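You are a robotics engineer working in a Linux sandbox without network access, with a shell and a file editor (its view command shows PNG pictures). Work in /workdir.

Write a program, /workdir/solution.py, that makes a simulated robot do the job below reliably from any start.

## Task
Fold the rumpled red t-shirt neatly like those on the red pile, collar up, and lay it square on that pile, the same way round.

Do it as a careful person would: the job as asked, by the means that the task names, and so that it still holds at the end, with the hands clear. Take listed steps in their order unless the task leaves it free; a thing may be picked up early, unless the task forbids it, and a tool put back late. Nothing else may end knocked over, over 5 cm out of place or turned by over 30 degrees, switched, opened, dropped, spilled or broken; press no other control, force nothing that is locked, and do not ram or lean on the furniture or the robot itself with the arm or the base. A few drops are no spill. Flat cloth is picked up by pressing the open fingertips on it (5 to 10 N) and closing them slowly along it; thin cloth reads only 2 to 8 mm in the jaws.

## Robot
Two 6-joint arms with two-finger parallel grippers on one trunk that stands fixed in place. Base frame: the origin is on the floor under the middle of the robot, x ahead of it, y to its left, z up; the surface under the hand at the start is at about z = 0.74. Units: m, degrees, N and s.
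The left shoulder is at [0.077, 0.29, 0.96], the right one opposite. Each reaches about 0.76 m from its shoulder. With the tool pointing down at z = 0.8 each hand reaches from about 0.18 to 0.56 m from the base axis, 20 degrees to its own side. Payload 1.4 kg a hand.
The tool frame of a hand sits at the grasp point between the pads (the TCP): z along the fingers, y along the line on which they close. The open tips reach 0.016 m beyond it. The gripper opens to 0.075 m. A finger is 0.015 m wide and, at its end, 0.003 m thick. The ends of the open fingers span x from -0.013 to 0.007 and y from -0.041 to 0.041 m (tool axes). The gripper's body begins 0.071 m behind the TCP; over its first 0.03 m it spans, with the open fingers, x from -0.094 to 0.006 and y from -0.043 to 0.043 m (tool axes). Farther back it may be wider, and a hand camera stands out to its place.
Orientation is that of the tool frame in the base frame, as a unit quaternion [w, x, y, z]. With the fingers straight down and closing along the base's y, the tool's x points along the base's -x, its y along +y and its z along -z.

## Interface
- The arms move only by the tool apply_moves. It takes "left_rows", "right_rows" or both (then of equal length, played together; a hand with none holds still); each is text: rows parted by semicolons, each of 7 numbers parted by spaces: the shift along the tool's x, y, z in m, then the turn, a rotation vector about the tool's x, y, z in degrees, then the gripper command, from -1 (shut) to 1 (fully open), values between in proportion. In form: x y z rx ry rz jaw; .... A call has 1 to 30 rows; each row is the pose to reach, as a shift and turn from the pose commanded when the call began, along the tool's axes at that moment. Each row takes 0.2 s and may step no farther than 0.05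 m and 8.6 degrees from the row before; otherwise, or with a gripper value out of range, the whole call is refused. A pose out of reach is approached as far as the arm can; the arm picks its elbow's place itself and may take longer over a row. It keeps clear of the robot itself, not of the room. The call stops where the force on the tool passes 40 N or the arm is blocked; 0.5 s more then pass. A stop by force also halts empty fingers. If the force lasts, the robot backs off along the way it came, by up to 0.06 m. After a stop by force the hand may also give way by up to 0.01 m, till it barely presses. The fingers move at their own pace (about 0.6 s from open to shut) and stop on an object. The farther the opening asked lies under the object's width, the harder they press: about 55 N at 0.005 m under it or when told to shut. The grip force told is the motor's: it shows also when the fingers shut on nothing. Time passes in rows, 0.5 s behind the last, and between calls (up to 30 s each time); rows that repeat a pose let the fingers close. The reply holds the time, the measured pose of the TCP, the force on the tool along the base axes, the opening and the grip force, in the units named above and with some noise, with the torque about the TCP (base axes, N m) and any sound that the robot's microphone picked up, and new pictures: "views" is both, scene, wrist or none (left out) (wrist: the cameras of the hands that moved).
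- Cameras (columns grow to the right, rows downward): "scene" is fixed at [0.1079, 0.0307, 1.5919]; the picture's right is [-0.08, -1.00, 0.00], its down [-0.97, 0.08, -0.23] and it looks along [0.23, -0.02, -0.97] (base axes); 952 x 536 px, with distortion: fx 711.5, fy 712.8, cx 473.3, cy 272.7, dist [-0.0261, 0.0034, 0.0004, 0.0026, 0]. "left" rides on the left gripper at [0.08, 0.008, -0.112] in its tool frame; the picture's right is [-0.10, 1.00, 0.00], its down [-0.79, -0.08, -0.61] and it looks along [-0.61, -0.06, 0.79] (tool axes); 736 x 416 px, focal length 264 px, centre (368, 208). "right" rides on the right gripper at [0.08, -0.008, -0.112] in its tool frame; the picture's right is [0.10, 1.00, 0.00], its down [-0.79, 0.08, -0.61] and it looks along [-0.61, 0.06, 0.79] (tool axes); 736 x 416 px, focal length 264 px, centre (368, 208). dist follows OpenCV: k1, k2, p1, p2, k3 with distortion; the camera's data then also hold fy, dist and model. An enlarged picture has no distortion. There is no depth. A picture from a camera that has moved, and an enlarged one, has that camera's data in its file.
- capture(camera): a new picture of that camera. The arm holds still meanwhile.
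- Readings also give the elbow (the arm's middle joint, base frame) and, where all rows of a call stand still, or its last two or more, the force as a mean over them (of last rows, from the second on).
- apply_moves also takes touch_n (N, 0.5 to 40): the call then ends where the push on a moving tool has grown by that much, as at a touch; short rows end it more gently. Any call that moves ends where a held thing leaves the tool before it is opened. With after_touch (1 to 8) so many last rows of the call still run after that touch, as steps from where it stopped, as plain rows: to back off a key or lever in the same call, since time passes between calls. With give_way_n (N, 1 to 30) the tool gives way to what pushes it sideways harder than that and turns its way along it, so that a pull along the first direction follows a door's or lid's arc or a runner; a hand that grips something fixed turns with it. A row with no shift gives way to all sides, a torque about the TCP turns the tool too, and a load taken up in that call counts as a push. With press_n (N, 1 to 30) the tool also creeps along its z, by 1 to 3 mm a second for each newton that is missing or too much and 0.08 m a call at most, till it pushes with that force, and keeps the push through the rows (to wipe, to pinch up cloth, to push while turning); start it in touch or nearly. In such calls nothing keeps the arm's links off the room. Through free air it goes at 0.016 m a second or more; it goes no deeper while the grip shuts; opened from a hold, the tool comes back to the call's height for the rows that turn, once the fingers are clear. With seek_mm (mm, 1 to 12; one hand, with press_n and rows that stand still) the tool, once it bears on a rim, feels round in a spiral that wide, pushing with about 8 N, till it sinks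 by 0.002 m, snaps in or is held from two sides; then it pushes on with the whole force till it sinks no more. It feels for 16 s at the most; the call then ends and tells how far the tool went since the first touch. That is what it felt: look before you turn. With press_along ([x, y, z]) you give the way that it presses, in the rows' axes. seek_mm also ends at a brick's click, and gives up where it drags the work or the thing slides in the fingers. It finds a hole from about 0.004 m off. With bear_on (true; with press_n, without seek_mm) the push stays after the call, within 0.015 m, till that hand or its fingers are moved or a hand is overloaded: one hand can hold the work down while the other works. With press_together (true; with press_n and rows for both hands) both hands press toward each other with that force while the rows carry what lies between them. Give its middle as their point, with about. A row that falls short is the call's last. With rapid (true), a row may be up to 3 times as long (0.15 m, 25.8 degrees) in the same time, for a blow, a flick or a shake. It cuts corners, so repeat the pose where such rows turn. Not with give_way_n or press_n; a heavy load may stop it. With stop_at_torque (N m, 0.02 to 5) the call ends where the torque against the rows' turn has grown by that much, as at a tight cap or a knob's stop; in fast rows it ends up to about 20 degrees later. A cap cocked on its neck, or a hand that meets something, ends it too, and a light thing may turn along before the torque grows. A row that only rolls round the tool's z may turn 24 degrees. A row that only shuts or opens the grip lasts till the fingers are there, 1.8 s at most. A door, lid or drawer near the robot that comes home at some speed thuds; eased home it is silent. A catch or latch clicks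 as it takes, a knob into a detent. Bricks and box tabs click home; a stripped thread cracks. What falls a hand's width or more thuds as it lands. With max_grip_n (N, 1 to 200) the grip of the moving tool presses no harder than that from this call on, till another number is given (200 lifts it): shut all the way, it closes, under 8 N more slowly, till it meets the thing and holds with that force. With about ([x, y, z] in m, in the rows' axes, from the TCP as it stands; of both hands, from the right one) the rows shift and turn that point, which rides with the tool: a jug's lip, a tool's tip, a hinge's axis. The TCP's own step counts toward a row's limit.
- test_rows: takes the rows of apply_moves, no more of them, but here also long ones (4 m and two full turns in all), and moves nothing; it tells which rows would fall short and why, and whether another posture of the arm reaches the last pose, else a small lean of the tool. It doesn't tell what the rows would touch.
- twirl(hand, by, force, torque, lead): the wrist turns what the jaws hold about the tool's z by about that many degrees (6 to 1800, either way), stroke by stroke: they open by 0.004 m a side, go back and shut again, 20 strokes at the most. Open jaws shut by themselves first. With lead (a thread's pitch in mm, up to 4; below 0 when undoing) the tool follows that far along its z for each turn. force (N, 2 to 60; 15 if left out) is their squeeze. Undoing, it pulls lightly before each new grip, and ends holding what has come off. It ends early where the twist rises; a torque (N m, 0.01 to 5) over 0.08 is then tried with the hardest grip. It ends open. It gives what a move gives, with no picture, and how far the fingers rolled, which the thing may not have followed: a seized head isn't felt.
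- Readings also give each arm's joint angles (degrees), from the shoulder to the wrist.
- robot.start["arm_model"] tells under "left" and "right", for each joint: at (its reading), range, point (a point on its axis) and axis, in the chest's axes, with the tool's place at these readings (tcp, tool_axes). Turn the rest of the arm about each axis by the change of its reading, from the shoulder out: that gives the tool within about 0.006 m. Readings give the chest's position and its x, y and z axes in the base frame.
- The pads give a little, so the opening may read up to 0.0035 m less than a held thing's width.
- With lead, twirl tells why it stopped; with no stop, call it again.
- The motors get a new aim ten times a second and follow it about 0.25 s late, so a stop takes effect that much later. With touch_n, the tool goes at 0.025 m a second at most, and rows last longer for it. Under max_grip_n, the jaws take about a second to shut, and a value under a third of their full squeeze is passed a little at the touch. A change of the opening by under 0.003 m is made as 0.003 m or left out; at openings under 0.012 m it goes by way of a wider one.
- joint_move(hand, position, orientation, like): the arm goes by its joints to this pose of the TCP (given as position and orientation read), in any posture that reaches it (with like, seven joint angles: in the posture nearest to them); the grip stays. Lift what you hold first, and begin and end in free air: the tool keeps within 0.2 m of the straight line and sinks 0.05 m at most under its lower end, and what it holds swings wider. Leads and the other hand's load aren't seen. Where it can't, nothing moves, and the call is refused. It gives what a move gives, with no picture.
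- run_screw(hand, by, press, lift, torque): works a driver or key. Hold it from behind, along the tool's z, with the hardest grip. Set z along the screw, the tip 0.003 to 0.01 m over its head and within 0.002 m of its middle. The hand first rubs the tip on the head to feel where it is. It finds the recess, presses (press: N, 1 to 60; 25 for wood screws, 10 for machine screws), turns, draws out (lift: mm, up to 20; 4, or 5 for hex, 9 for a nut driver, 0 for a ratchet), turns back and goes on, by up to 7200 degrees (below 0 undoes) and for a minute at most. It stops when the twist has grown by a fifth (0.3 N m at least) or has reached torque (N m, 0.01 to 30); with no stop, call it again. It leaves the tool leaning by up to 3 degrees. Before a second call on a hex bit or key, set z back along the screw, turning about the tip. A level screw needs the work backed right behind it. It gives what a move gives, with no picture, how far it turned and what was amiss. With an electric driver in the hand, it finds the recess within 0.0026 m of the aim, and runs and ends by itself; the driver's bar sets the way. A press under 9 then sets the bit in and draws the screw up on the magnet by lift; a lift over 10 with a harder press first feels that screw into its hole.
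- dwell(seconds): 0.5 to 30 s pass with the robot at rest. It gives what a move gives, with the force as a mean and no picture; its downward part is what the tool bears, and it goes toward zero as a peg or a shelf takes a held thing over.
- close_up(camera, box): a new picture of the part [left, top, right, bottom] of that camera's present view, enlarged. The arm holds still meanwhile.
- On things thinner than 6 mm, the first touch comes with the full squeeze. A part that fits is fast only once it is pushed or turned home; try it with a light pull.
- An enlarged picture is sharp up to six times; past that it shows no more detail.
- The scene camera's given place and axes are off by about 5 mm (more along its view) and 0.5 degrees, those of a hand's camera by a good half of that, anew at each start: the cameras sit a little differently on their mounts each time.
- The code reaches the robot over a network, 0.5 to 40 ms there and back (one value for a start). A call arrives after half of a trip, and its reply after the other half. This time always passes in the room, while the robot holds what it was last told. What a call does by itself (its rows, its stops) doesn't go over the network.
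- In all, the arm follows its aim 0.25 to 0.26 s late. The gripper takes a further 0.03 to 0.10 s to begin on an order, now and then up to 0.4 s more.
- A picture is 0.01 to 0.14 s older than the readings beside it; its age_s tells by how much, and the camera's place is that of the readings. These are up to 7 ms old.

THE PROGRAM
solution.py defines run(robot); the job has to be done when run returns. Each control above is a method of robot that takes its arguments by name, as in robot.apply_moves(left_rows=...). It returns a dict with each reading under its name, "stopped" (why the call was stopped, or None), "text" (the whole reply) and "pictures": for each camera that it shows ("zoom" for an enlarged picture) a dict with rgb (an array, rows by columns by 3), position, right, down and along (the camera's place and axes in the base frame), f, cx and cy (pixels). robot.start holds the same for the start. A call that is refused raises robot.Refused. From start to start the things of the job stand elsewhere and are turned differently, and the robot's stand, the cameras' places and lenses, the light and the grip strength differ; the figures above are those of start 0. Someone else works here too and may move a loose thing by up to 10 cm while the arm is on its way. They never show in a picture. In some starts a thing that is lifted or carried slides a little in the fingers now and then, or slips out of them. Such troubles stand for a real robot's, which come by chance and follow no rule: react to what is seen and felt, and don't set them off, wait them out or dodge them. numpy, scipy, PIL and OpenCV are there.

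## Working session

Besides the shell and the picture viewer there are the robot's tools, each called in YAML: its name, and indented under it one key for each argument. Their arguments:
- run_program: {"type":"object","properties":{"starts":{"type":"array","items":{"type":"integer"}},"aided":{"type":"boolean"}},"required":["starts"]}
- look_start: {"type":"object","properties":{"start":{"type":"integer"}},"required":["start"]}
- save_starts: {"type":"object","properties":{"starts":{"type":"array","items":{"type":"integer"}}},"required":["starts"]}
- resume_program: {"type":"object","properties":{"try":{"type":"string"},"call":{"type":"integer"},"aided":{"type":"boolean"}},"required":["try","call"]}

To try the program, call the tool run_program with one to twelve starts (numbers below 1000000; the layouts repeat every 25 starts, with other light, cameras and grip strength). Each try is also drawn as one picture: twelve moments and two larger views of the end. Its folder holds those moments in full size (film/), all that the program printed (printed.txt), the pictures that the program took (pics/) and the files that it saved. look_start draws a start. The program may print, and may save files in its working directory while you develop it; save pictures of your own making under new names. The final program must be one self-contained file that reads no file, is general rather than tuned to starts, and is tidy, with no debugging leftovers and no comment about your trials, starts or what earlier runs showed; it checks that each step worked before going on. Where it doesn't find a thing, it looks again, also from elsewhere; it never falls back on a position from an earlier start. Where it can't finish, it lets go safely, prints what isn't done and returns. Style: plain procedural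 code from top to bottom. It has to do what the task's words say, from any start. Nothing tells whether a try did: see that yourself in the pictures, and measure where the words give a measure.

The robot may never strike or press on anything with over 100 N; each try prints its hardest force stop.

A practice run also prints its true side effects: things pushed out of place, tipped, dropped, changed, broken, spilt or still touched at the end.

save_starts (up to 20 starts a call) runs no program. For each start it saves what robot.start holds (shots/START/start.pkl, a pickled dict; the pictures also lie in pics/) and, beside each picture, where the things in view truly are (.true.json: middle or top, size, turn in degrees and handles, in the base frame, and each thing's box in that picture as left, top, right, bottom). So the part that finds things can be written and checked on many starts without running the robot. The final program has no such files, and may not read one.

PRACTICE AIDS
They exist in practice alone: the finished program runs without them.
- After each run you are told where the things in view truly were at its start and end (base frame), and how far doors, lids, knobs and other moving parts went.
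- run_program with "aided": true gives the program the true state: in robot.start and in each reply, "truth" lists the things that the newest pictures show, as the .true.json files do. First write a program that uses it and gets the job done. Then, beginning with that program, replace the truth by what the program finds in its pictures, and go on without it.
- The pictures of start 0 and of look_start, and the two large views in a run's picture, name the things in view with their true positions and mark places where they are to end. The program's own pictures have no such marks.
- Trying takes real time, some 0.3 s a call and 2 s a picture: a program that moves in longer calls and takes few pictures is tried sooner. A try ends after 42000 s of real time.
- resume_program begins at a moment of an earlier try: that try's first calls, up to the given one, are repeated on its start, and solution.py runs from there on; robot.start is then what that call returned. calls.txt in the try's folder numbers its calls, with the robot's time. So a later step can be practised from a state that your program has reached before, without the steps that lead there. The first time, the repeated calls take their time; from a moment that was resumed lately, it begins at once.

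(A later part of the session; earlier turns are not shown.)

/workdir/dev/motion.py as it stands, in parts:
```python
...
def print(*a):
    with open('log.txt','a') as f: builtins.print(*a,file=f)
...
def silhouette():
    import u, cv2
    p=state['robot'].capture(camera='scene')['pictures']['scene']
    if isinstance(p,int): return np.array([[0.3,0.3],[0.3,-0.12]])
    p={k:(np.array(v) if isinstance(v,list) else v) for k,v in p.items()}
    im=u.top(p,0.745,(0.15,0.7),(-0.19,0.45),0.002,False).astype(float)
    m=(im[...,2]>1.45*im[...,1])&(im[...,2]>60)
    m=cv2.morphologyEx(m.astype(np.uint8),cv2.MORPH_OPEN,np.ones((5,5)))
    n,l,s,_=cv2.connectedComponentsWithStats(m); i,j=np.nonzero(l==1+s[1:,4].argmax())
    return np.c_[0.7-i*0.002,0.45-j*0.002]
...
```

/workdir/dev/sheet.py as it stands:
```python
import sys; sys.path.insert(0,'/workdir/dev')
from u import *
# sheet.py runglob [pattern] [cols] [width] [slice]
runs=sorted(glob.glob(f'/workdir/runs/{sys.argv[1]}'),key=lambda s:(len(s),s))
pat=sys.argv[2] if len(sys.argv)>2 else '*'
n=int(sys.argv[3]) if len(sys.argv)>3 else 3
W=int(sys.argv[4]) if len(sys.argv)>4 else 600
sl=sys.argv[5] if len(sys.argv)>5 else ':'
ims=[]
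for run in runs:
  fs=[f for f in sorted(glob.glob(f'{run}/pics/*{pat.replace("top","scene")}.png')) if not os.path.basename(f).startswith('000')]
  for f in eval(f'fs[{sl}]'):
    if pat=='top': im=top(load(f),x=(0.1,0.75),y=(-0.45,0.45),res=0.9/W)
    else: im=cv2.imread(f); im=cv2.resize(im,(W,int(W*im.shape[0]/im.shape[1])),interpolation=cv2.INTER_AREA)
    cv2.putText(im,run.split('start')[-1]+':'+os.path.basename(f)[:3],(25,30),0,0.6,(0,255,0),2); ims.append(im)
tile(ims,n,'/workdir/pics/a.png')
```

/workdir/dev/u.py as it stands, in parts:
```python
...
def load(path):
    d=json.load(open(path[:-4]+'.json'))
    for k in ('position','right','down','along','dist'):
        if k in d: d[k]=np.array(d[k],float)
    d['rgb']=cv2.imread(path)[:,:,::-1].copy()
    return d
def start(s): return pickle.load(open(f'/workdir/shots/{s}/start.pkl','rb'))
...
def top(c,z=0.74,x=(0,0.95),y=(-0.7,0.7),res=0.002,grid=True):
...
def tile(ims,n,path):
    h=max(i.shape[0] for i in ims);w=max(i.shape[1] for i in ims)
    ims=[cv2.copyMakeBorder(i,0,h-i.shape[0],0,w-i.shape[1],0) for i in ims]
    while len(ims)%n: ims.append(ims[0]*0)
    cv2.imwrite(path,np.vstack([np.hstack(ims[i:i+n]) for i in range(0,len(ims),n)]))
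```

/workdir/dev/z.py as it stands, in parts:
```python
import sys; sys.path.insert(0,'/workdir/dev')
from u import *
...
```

```bash
cd /workdir; python3 dev/sheet.py '022_*' top 4 480; cat runs/022_start100/log.txt | cut -c1-230 | head -60; ls runs/022_start100 runs/022_start100/pics
```

```text
[9] t=2.8 lr | [0.3  0.3  0.77] [0. 0. 0.] e=[-0.  0.  0.] F=[-0.7, -0.2, 0.8] w=0.0 | [ 0.3   -0.3    0.861] [55.  0. -0.] e=[-0.  0.  1.] F=[1.4, 0.3, 1.2] w=0.0  
[77] t=6.0 lr | [0.27 0.3  0.89] [-0. -0.  0.] e=[ 0. -0. -0.] F=[1.1, 1.0, -1.4] w=0.0299 | [ 0.297 -0.046  0.745] [55. -0. -0.] e=[-0.  0.  3.] F=[-1.9, -3.6, 7.7] w=0.0301  
[143] t=7.2 r | [ 0.295 -0.047  0.745] [55. -0. -0.] e=[-1.  0.  2.] F=[2.0, 2.9, 4.7] w=0.0029  
[242] t=9.3 r | [ 0.3   -0.239  0.843] [15.  0. -0.] e=[-0.  1. -0.] F=[2.3, 1.4, -1.3] w=0.0027  
   truth {'own_corners': [[0.29, -0.203, 0.761], [0.298, -0.145, 0.742], [0.427, -0.042, 0.741], [0.256, 0.062, 0.742]], 'neck': [0.39, 0.051, 0.746], 'lies_open': 0.34, 'top_z': 0.857}
[375] t=12.3 l | [0.28  0.033 0.743] [-0. -0. -0.] e=[-1. -1.  4.] F=[-2.0, 3.1, 9.4] w=0.0298  
[472] t=13.4 l | [0.278 0.031 0.743] [-0. -0. -1.] e=[-1. -3.  3.] F=[4.1, -2.4, 5.8] w=0.0021  
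[872] t=20.0 lr | [0.252 0.205 0.761] [-10.   0.  -1.] e=[ 2. -5.  1.] F=[0.8, -0.6, 1.3] w=0.002 | [ 0.272 -0.166  0.78 ] [10.  0.  1.] e=[ 2.  4. -0.] F=[3.5, 1.7, -1.7] w=0.0027  
[923] t=22.5 lr | [0.25 0.45 0.89] [ 0. -0.  0.] e=[ 0. -0. -0.] F=[-3.1, -2.5, -1.5] w=0.029 | [ 0.3   -0.331  0.909] [30.  0. -0.] e=[-0. -1. -1.] F=[-3.5, 0.2, -2.5] w=0.0347  
   truth {'own_corners': [[0.354, -0.101, 0.742], [0.432, -0.123, 0.749], [0.593, -0.003, 0.741], [0.228, 0.216, 0.741]], 'neck': [0.456, 0.193, 0.744], 'lies_open': 0.67, 'top_z': 0.784}
  two {'left': array([30., -4., -2.]), 'right': array([35., 25., 17.])} 0.016202876673115617
[968] t=26.1 lr | [0.251 0.191 0.742] [30. -5. -3.] e=[-0. -1.  3.] F=[-0.2, 1.2, 12.3] w=0.0349 | [0.565 0.007 0.747] [35. 26. 18.] e=[4. 3. 8.] F=[-4.9, -2.5, 7.7] w=0.0347  
[1005] t=27.3 lr | [0.248 0.187 0.742] [30. -5. -4.] e=[-1. -4.  2.] F=[2.9, 0.3, 3.1] w=0.0034 | [0.565 0.009 0.747] [35. 26. 19.] e=[6. 6. 7.] F=[-8.7, -4.8, 4.9] w=0.0016  
[1152] t=30.5 lr | [0.299 0.28  1.109] [-29.  30. -10.] e=[-1. -1. -1.] F=[2.4, -0.3, 3.4] w=0.0033 | [ 0.3   -0.081  1.108] [-23.  20.  20.] e=[-0. -0. -2.] F=[0.6, -0.1, -3.7] w=0.0016  
   span 0.363 0.362
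[1185] t=31.3 lr | [0.299 0.29  1.11 ] [-29.  30. -10.] e=[-1. -2. -0.] F=[1.8, -1.8, 3.5] w=0.0033 | [ 0.3   -0.091  1.109] [-23.  20.  20.] e=[-0.  1. -1.] F=[2.1, 2.0, 2.7] w=0.0016  
   span 0.383 0.381
[1222] t=32.2 lr | [0.299 0.298 1.11 ] [-29.  30. -10.] e=[-1. -3. -0.] F=[-2.2, -3.2, -5.4] w=0.0033 | [ 0.3  -0.1   1.11] [-23.  20.  20.] e=[-0.  1. -0.] F=[1.6, 1.6, 2.5] w=0.0016  
   span 0.403 0.398
[1240] t=32.9 lr | [0.299 0.306 1.11 ] [-29.  30. -11.] e=[-1. -5. -0.] F=[-0.7, -3.5, -4.0] w=0.0033 | [ 0.3   -0.107  1.112] [-23.  20.  21.] e=[0. 4. 2.] F=[2.1, 3.9, 2.2] w=0.0016  
   span 0.423 0.414
[1347] t=37.1 lr | [0.58  0.303 0.761] [-29.  30.  -1.] e=[ 0. -3.  1.] F=[-7.0, -1.5, 3.0] w=0.0033 | [ 0.579 -0.103  0.763] [-24.  30.   1.] e=[-1.  4.  3.] F=[0.7, 2.0, 2.8] w=0.0016  
[1392] t=40.7 lr | [0.25 0.45 0.89] [0. 0. 0.] e=[ 0. -0.  0.] F=[2.6, 2.1, 0.8] w=0.0293 | [ 0.3   -0.331  0.91 ] [30. -0. -0.] e=[ 0. -1.  0.] F=[3.7, 0.0, 0.6] w=0.0347  
   truth {'own_corners': [[0.285, 0.241, 0.754], [0.301, -0.032, 0.749], [0.53, -0.113, 0.741], [0.578, 0.319, 0.741]], 'neck': [0.562, 0.11, 0.743], 'lies_open': 0.75, 'top_z': 0.776}
  two {'left': array([3., 0., 0.]), 'right': array([3., 0., 0.])} 0.039575107127868235
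[1449] t=44.5 lr | [0.302 0.237 0.741] [ 3. -0. -0.] e=[-2. -1.  2.] F=[0.2, 0.9, 6.2] w=0.0461 | [ 0.317 -0.026  0.744] [ 4. -0.  0.] e=[-1.  1.  5.] F=[0.5, 0.2, 10.4] w=0.0451  
[1471] t=45.2 l | [0.302 0.237 0.74 ] [ 3. -1. -0.] e=[-2. -1.  4.] F=[-2.0, 1.1, 13.8] w=0.0461  
[1509] t=46.4 lr | [0.3   0.231 0.74 ] [ 4. -1. -2.] e=[-1. -7.  3.] F=[3.2, -1.5, 8.4] w=0.0023 | [ 0.316 -0.021  0.744] [ 3. -0.  2.] e=[-1.  6.  4.] F=[1.8, 2.3, 6.7] w=0.0059  
[1615] t=50.2 lr | [0.559 0.23  1.188] [-0. 59. -0.] e=[-1. -2. -2.] F=[7.5, -1.9, 6.8] w=0.0022 | [ 0.558 -0.033  1.188] [-0. 59. 30.] e=[-2. -0. -2.] F=[-5.8, -2.6, -5.1] w=0.0034  
   span 0.265 0.264
[1635] t=50.9 lr | [0.559 0.237 1.188] [-0. 59. -1.] e=[-1. -5. -2.] F=[-0.6, -1.3, -2.1] w=0.0022 | [ 0.559 -0.04   1.189] [ 0. 59. 30.] e=[-1.  3. -1.] F=[9.0, 6.1, 6.9] w=0.0034  
   span 0.285 0.277
[1652] t=51.7 lr | [0.559 0.243 1.188] [-1. 59. -3.] e=[ -1. -10.  -2.] F=[4.1, -4.2, 3.8] w=0.0022 | [ 0.558 -0.046  1.191] [ 1. 59. 32.] e=[-2.  7.  1.] F=[9.2, 7.5, 7.0] w=0.0034  
   span 0.305 0.289
[1790] t=56.9 lr | [0.222 0.238 0.753] [  0. -10.  -2.] e=[ 2. -6.  1.] F=[-1.1, -1.1, 2.8] w=0.0022 | [ 0.224 -0.034  0.752] [-0. -9.  2.] e=[ 4. 11. -0.] F=[0.7, 2.3, 2.4] w=0.0034  
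[1824] t=59.8 lr | [0.248 0.45  0.89 ] [0. 0. 0.] e=[-2.  0.  0.] F=[-3.4, -3.8, -1.1] w=0.0302 | [ 0.3   -0.331  0.909] [30.  0.  0.] e=[-0. -1. -1.] F=[-3.4, -0.1, -2.3] w=0.0334  
   truth {'own_corners': [[0.199, 0.248, 0.75], [0.211, -0.04, 0.746], [0.512, -0.065, 0.741], [0.525, 0.259, 0.741]], 'neck': [0.608, 0.108, 0.742], 'lies_open': 0.88, 'top_z': 0.767}
runs/022_start100:
calls.txt
film
film.png
log.txt
pics
printed.txt
solution.py

runs/022_start100/pics:
000_left.json
000_left.png
000_right.json
000_right.png
000_scene.json
000_scene.png
002_left.json
002_left.png
003_right.json
003_right.png
004_zoom.json
004_zoom.png
009_scene.json
009_scene.png
015_scene.json
015_scene.png
026_scene.json
026_scene.png
038_scene.json
038_scene.png
```

View /workdir/pics/a.png

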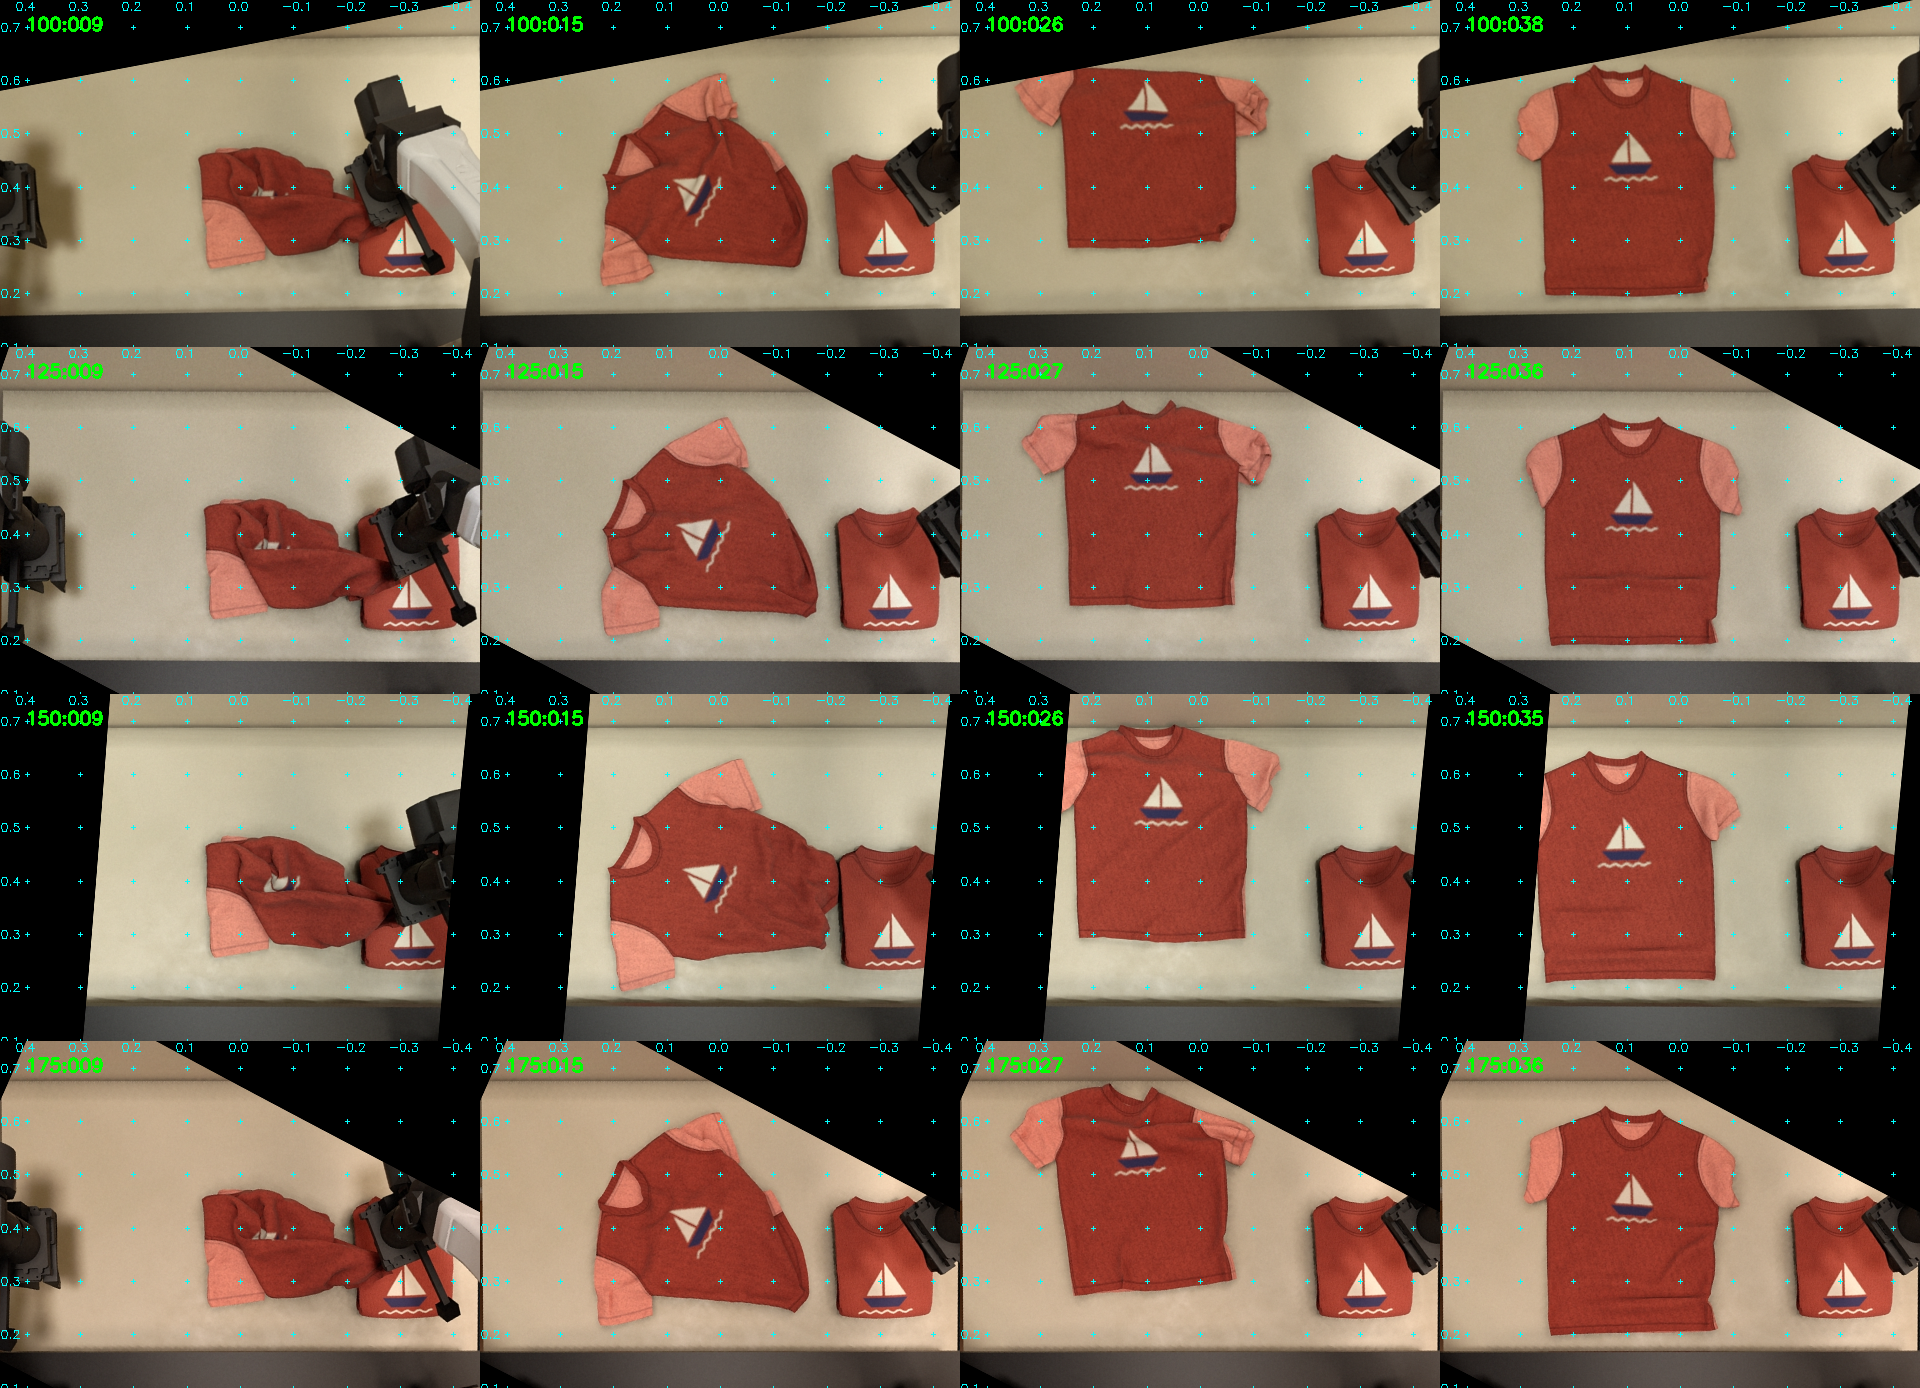

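View /workdir/start0/pics/000_scene.png

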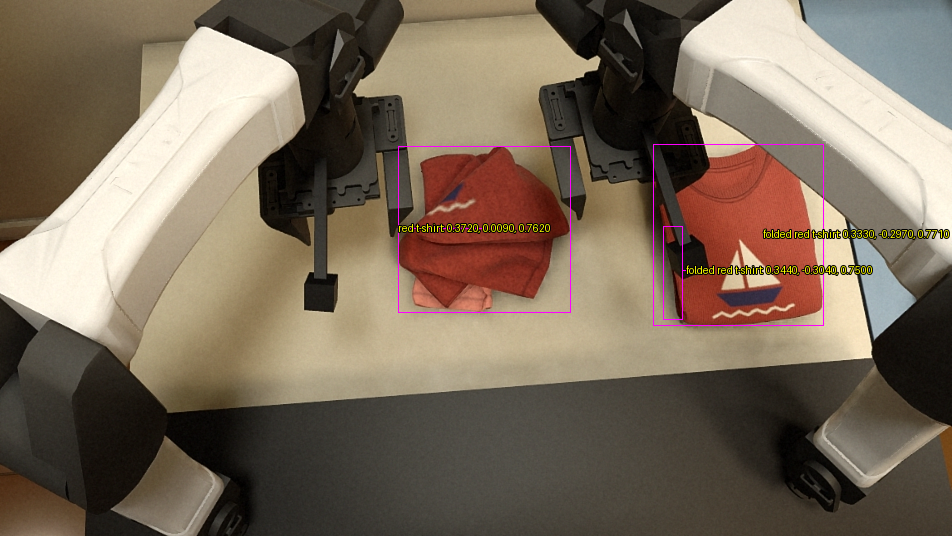

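```bash
cd /workdir; cat > /tmp/a.py <<'E'
import sys; sys.path.insert(0,'/workdir/dev')
from u import *
ims=[]
for s in list(range(25)):
    st=start(s); c={k:(np.array(v) if isinstance(v,list) else v) for k,v in st['pictures']['scene'].items()}
    im=top(c,0.75,(0.1,0.85),(-0.65,0.55),0.003,False)
    cv2.putText(im,str(s),(5,20),0,0.6,(0,255,0),2); ims.append(im)
tile(ims,5,'/workdir/pics/a.png')
print(st.keys()); print({k:v for k,v in st['pictures']['scene'].items() if k!='rgb'}); print({k:v for k,v in st['pictures']['left'].items() if k!='rgb'})
print(open('/workdir/shots/9/pics/000_scene.true.json').read())
E
python3 /tmp/a.py
```

```text
dict_keys(['stopped', 'text', 'time_s', 'left_position', 'left_orientation', 'left_contact_force', 'left_torque', 'left_width', 'left_grasp_force', 'left_joint angles', 'left_elbow', 'right_position', 'right_orientation', 'right_contact_force', 'right_torque', 'right_width', 'right_grasp_force', 'right_joint angles', 'right_elbow', 'chest position', 'chest axes', 'pictures', 'arm_model'])
{'position': array([ 0.149 , -0.164 ,  1.5745]), 'right': array([ 0.3577, -0.9338,  0.    ]), 'down': array([-0.8707, -0.3335, -0.3614]), 'along': array([ 0.3375,  0.1292, -0.9324]), 'f': 711.5, 'cx': 473.3, 'cy': 272.7, 'fy': 712.8, 'dist': array([-0.0261,  0.0034,  0.0004,  0.0026,  0.    ]), 'model': 'radial', 'age_s': 0.111}
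{'position': array([0.1896, 0.05  , 1.0844]), 'right': array([0.0988, 0.9951, 0.0017]), 'down': array([ 0.7849, -0.079 ,  0.6145]), 'along': array([ 0.6117, -0.0593, -0.7889]), 'f': 263.6, 'cx': 368.0, 'cy': 208.0, 'age_s': 0.024}
{"time_s": 0.0, "things": [{"name": "red t-shirt", "centre": [0.493, 0.259, 0.762], "corners": [[0.38, 0.32, 0.745], [0.414, 0.18, 0.755], [0.552, 0.184, 0.756], [0.561, 0.347, 0.75]], "top_z": 0.805, "own_corners": [[0.466, 0.211, 0.743], [0.493, 0.266, 0.742], [0.556, 0.229, 0.741], [0.39, 0.326, 0.742]], "lies_open": 0.22, "neck": [0.51, 0.315, 0.742], "box": [450, 186, 570, 304]}, {"name": "folded red t-shirt", "centre": [0.658, 0.026, 0.771], "size": [0.189, 0.229, 0.021], "yaw": -44.0, "tilt": 0, "foot_top_z": [0.761, 0.782], "box": [626, 223, 731, 349]}]}
```

View /workdir/pics/a.png

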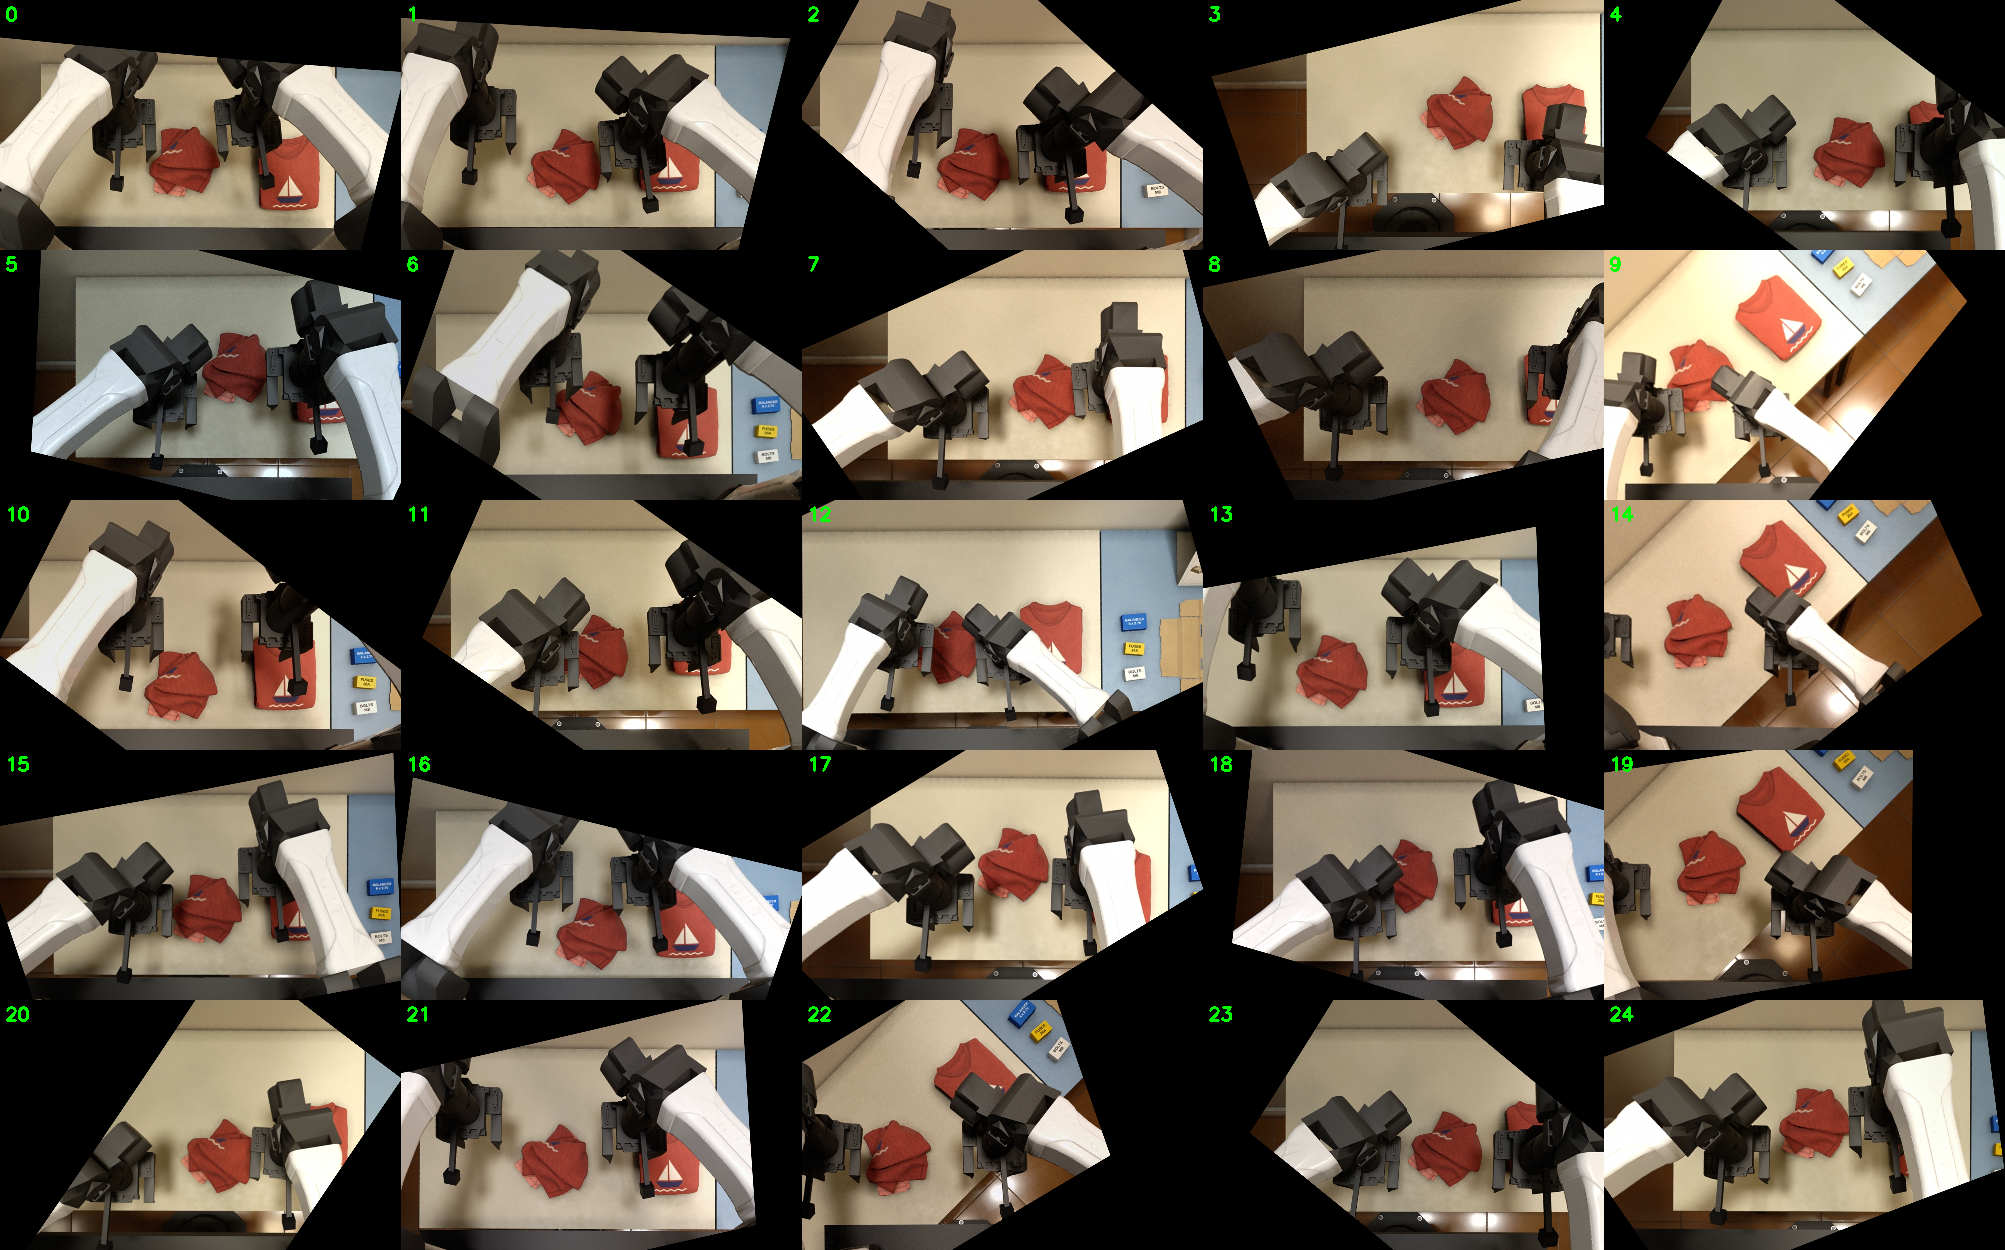

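```bash
cd /workdir; ls runs/030_start100/pics runs/038_start100/pics runs/039_start100/pics | grep png; cat > /tmp/a.py <<'E'
import sys; sys.path.insert(0,'/workdir/dev')
from u import *
ims=[]
for r in ('030','037','038','039'):
    for f in sorted(glob.glob(f'/workdir/runs/{r}_start100/pics/*.png')):
        if 'scene' in f: im=top(load(f),0.75,(0.12,0.72),(-0.45,0.35),0.00165)
        else: im=cv2.resize(cv2.imread(f),(484,274))
        cv2.putText(im,r+os.path.basename(f),(25,30),0,0.6,(0,255,0),2); ims.append(im)
tile(ims,4,'/workdir/pics/a.png')
E
python3 /tmp/a.py; cut -c1-220 runs/039_start100/log.txt
```

```text
042_scene.png
051_scene.png
053_scene.png
055_left.png
056_right.png
059_left.png
060_right.png
062_left.png
063_right.png
064_scene.png
068_scene.png
069_zoom.png
042_scene.png
051_scene.png
052_scene.png
057_left.png
058_right.png
059_scene.png
061_scene.png
063_scene.png
064_zoom.png
  two {'left': array([-10.,  30.,  -5.]), 'right': array([-10., -15.,   3.])} 0.018893170854148142
[62] t=64.1 lr | [0.587 0.024 0.749] [-10.  31.  -6.] e=[ 4. -5. 10.] F=[-1.8, 1.4, 8.4] w=0.0302 | [0.221 0.021 0.747] [-10. -16.   3.] e=[-4.  1.  8.] F=[-0.5, -2.5, 11.5] w=0.0302  
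[122] t=65.7 lr | [0.589 0.025 0.75 ] [-10.  31.  -6.] e=[ 8. -5. 10.] F=[-4.3, 2.2, 5.2] w=0.0034 | [0.216 0.022 0.748] [-10. -17.   3.] e=[-7.  2.  8.] F=[3.5, 1.3, 10.5] w=0.0035  
[253] t=69.0 lr | [0.588 0.115 1.076] [ 36.  40. -20.] e=[-0. -1.  1.] F=[-3.7, 0.0, -3.0] w=0.0033 | [ 0.342 -0.158  1.075] [37. 20. 10.] e=[ 3.  3. -0.] F=[-0.4, 0.0, -2.9] w=0.0034  
   span 0.373 0.368
[290] t=69.9 lr | [0.592 0.12  1.077] [ 36.  39. -21.] e=[-3. -4.  2.] F=[6.4, -2.9, 3.6] w=0.0033 | [ 0.336 -0.164  1.076] [37. 20. 10.] e=[3. 4. 1.] F=[2.5, 3.4, 3.0] w=0.0034  
   span 0.393 0.383
[397] t=73.9 lr | [0.58  0.125 0.76 ] [36. 29. -1.] e=[-3. -3.  2.] F=[-1.2, -0.7, 0.9] w=0.0032 | [ 0.328 -0.155  0.758] [36.  0. -0.] e=[1. 2. 0.] F=[-2.2, -0.9, 1.3] w=0.0034  
[442] t=77.4 lr | [0.252 0.45  0.89 ] [-0. -0. -0.] e=[2. 0. 0.] F=[2.2, 0.4, -0.7] w=0.0312 | [ 0.3   -0.33   0.911] [ 0. -0. -0.] e=[-0.  0.  1.] F=[1.7, -0.3, -1.9] w=0.0284  
   truth {'own_corners': [[0.25, -0.096, 0.741], [0.303, -0.133, 0.748], [0.449, 0.148, 0.749], [0.504, 0.114, 0.741]], 'neck': [0.544, 0.182, 0.742], 'lies_open': 0.46, 'top_z': 0.784}
strip 50.571250415980515 [0.40469647 0.02263133] 0.08595758560975943 0.44181823984914204 [0.151, 0.161, 0.171, 0.162, 0.161]
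[485] t=81.5 lr | [0.359 0.058 0.751] [-40.  31. -26.] e=[ 7. -8.  8.] F=[-3.1, 2.1, 9.4] w=0.049 | [ 0.455 -0.02   0.747] [-39.  -8.   6.] e=[-2.  1.  4.] F=[-4.2, -1.0, 5.0] w=0.0494  
[525] t=82.7 lr | [0.358 0.058 0.752] [-39.  31. -26.] e=[ 7. -9.  8.] F=[-2.6, 1.1, 6.4] w=0.0044 | [ 0.454 -0.016  0.746] [-40.  -8.   7.] e=[-2.  4.  2.] F=[-6.2, -4.1, 3.3] w=0.0051  
[593] t=85.3 lr | [0.353 0.065 0.993] [-40.  42. -36.] e=[ 1. -1.  3.] F=[0.8, -1.5, -1.9] w=0.0044 | [ 0.453 -0.019  0.988] [-40.  -0.  30.] e=[-4.  1. -2.] F=[5.8, 2.5, 1.5] w=0.0045  
   truth {'own_corners': [[0.37, 0.032, 0.793], [0.417, -0.011, 0.801], [0.382, 0.078, 0.853], [0.377, 0.048, 0.821]], 'neck': [0.421, 0.055, 0.793], 'lies_open': 0.13, 'top_z': 1.007}
[711] t=90.4 lr | [ 0.241 -0.234  0.81 ] [-80.  10. -56.] e=[ 1. -5. 10.] F=[-0.3, -1.1, 4.4] w=0.0044 | [ 0.242 -0.361  0.804] [-90.   0.  21.] e=[2. 4. 4.] F=[0.6, 0.2, 2.7] w=0.0045  
   truth {'own_corners': [[0.421, -0.242, 0.79], [0.386, -0.32, 0.795], [0.376, -0.242, 0.816], [0.408, -0.227, 0.803]], 'neck': [0.436, -0.298, 0.783], 'lies_open': 0.26, 'top_z': 0.825}
[772] t=93.8 lr | [0.4   0.099 0.991] [-60.   9.  -6.] e=[ 0. -1.  1.] F=[-6.0, 4.7, -3.6] w=0.0304 | [ 0.302 -0.599  0.993] [-90.   6.  -8.] e=[2. 1. 3.] F=[-4.8, 6.7, -4.6] w=0.0305  
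   truth {'own_corners': [[0.421, -0.241, 0.787], [0.387, -0.32, 0.794], [0.379, -0.242, 0.815], [0.409, -0.226, 0.801]], 'neck': [0.436, -0.298, 0.783], 'lies_open': 0.28, 'top_z': 0.822}
```

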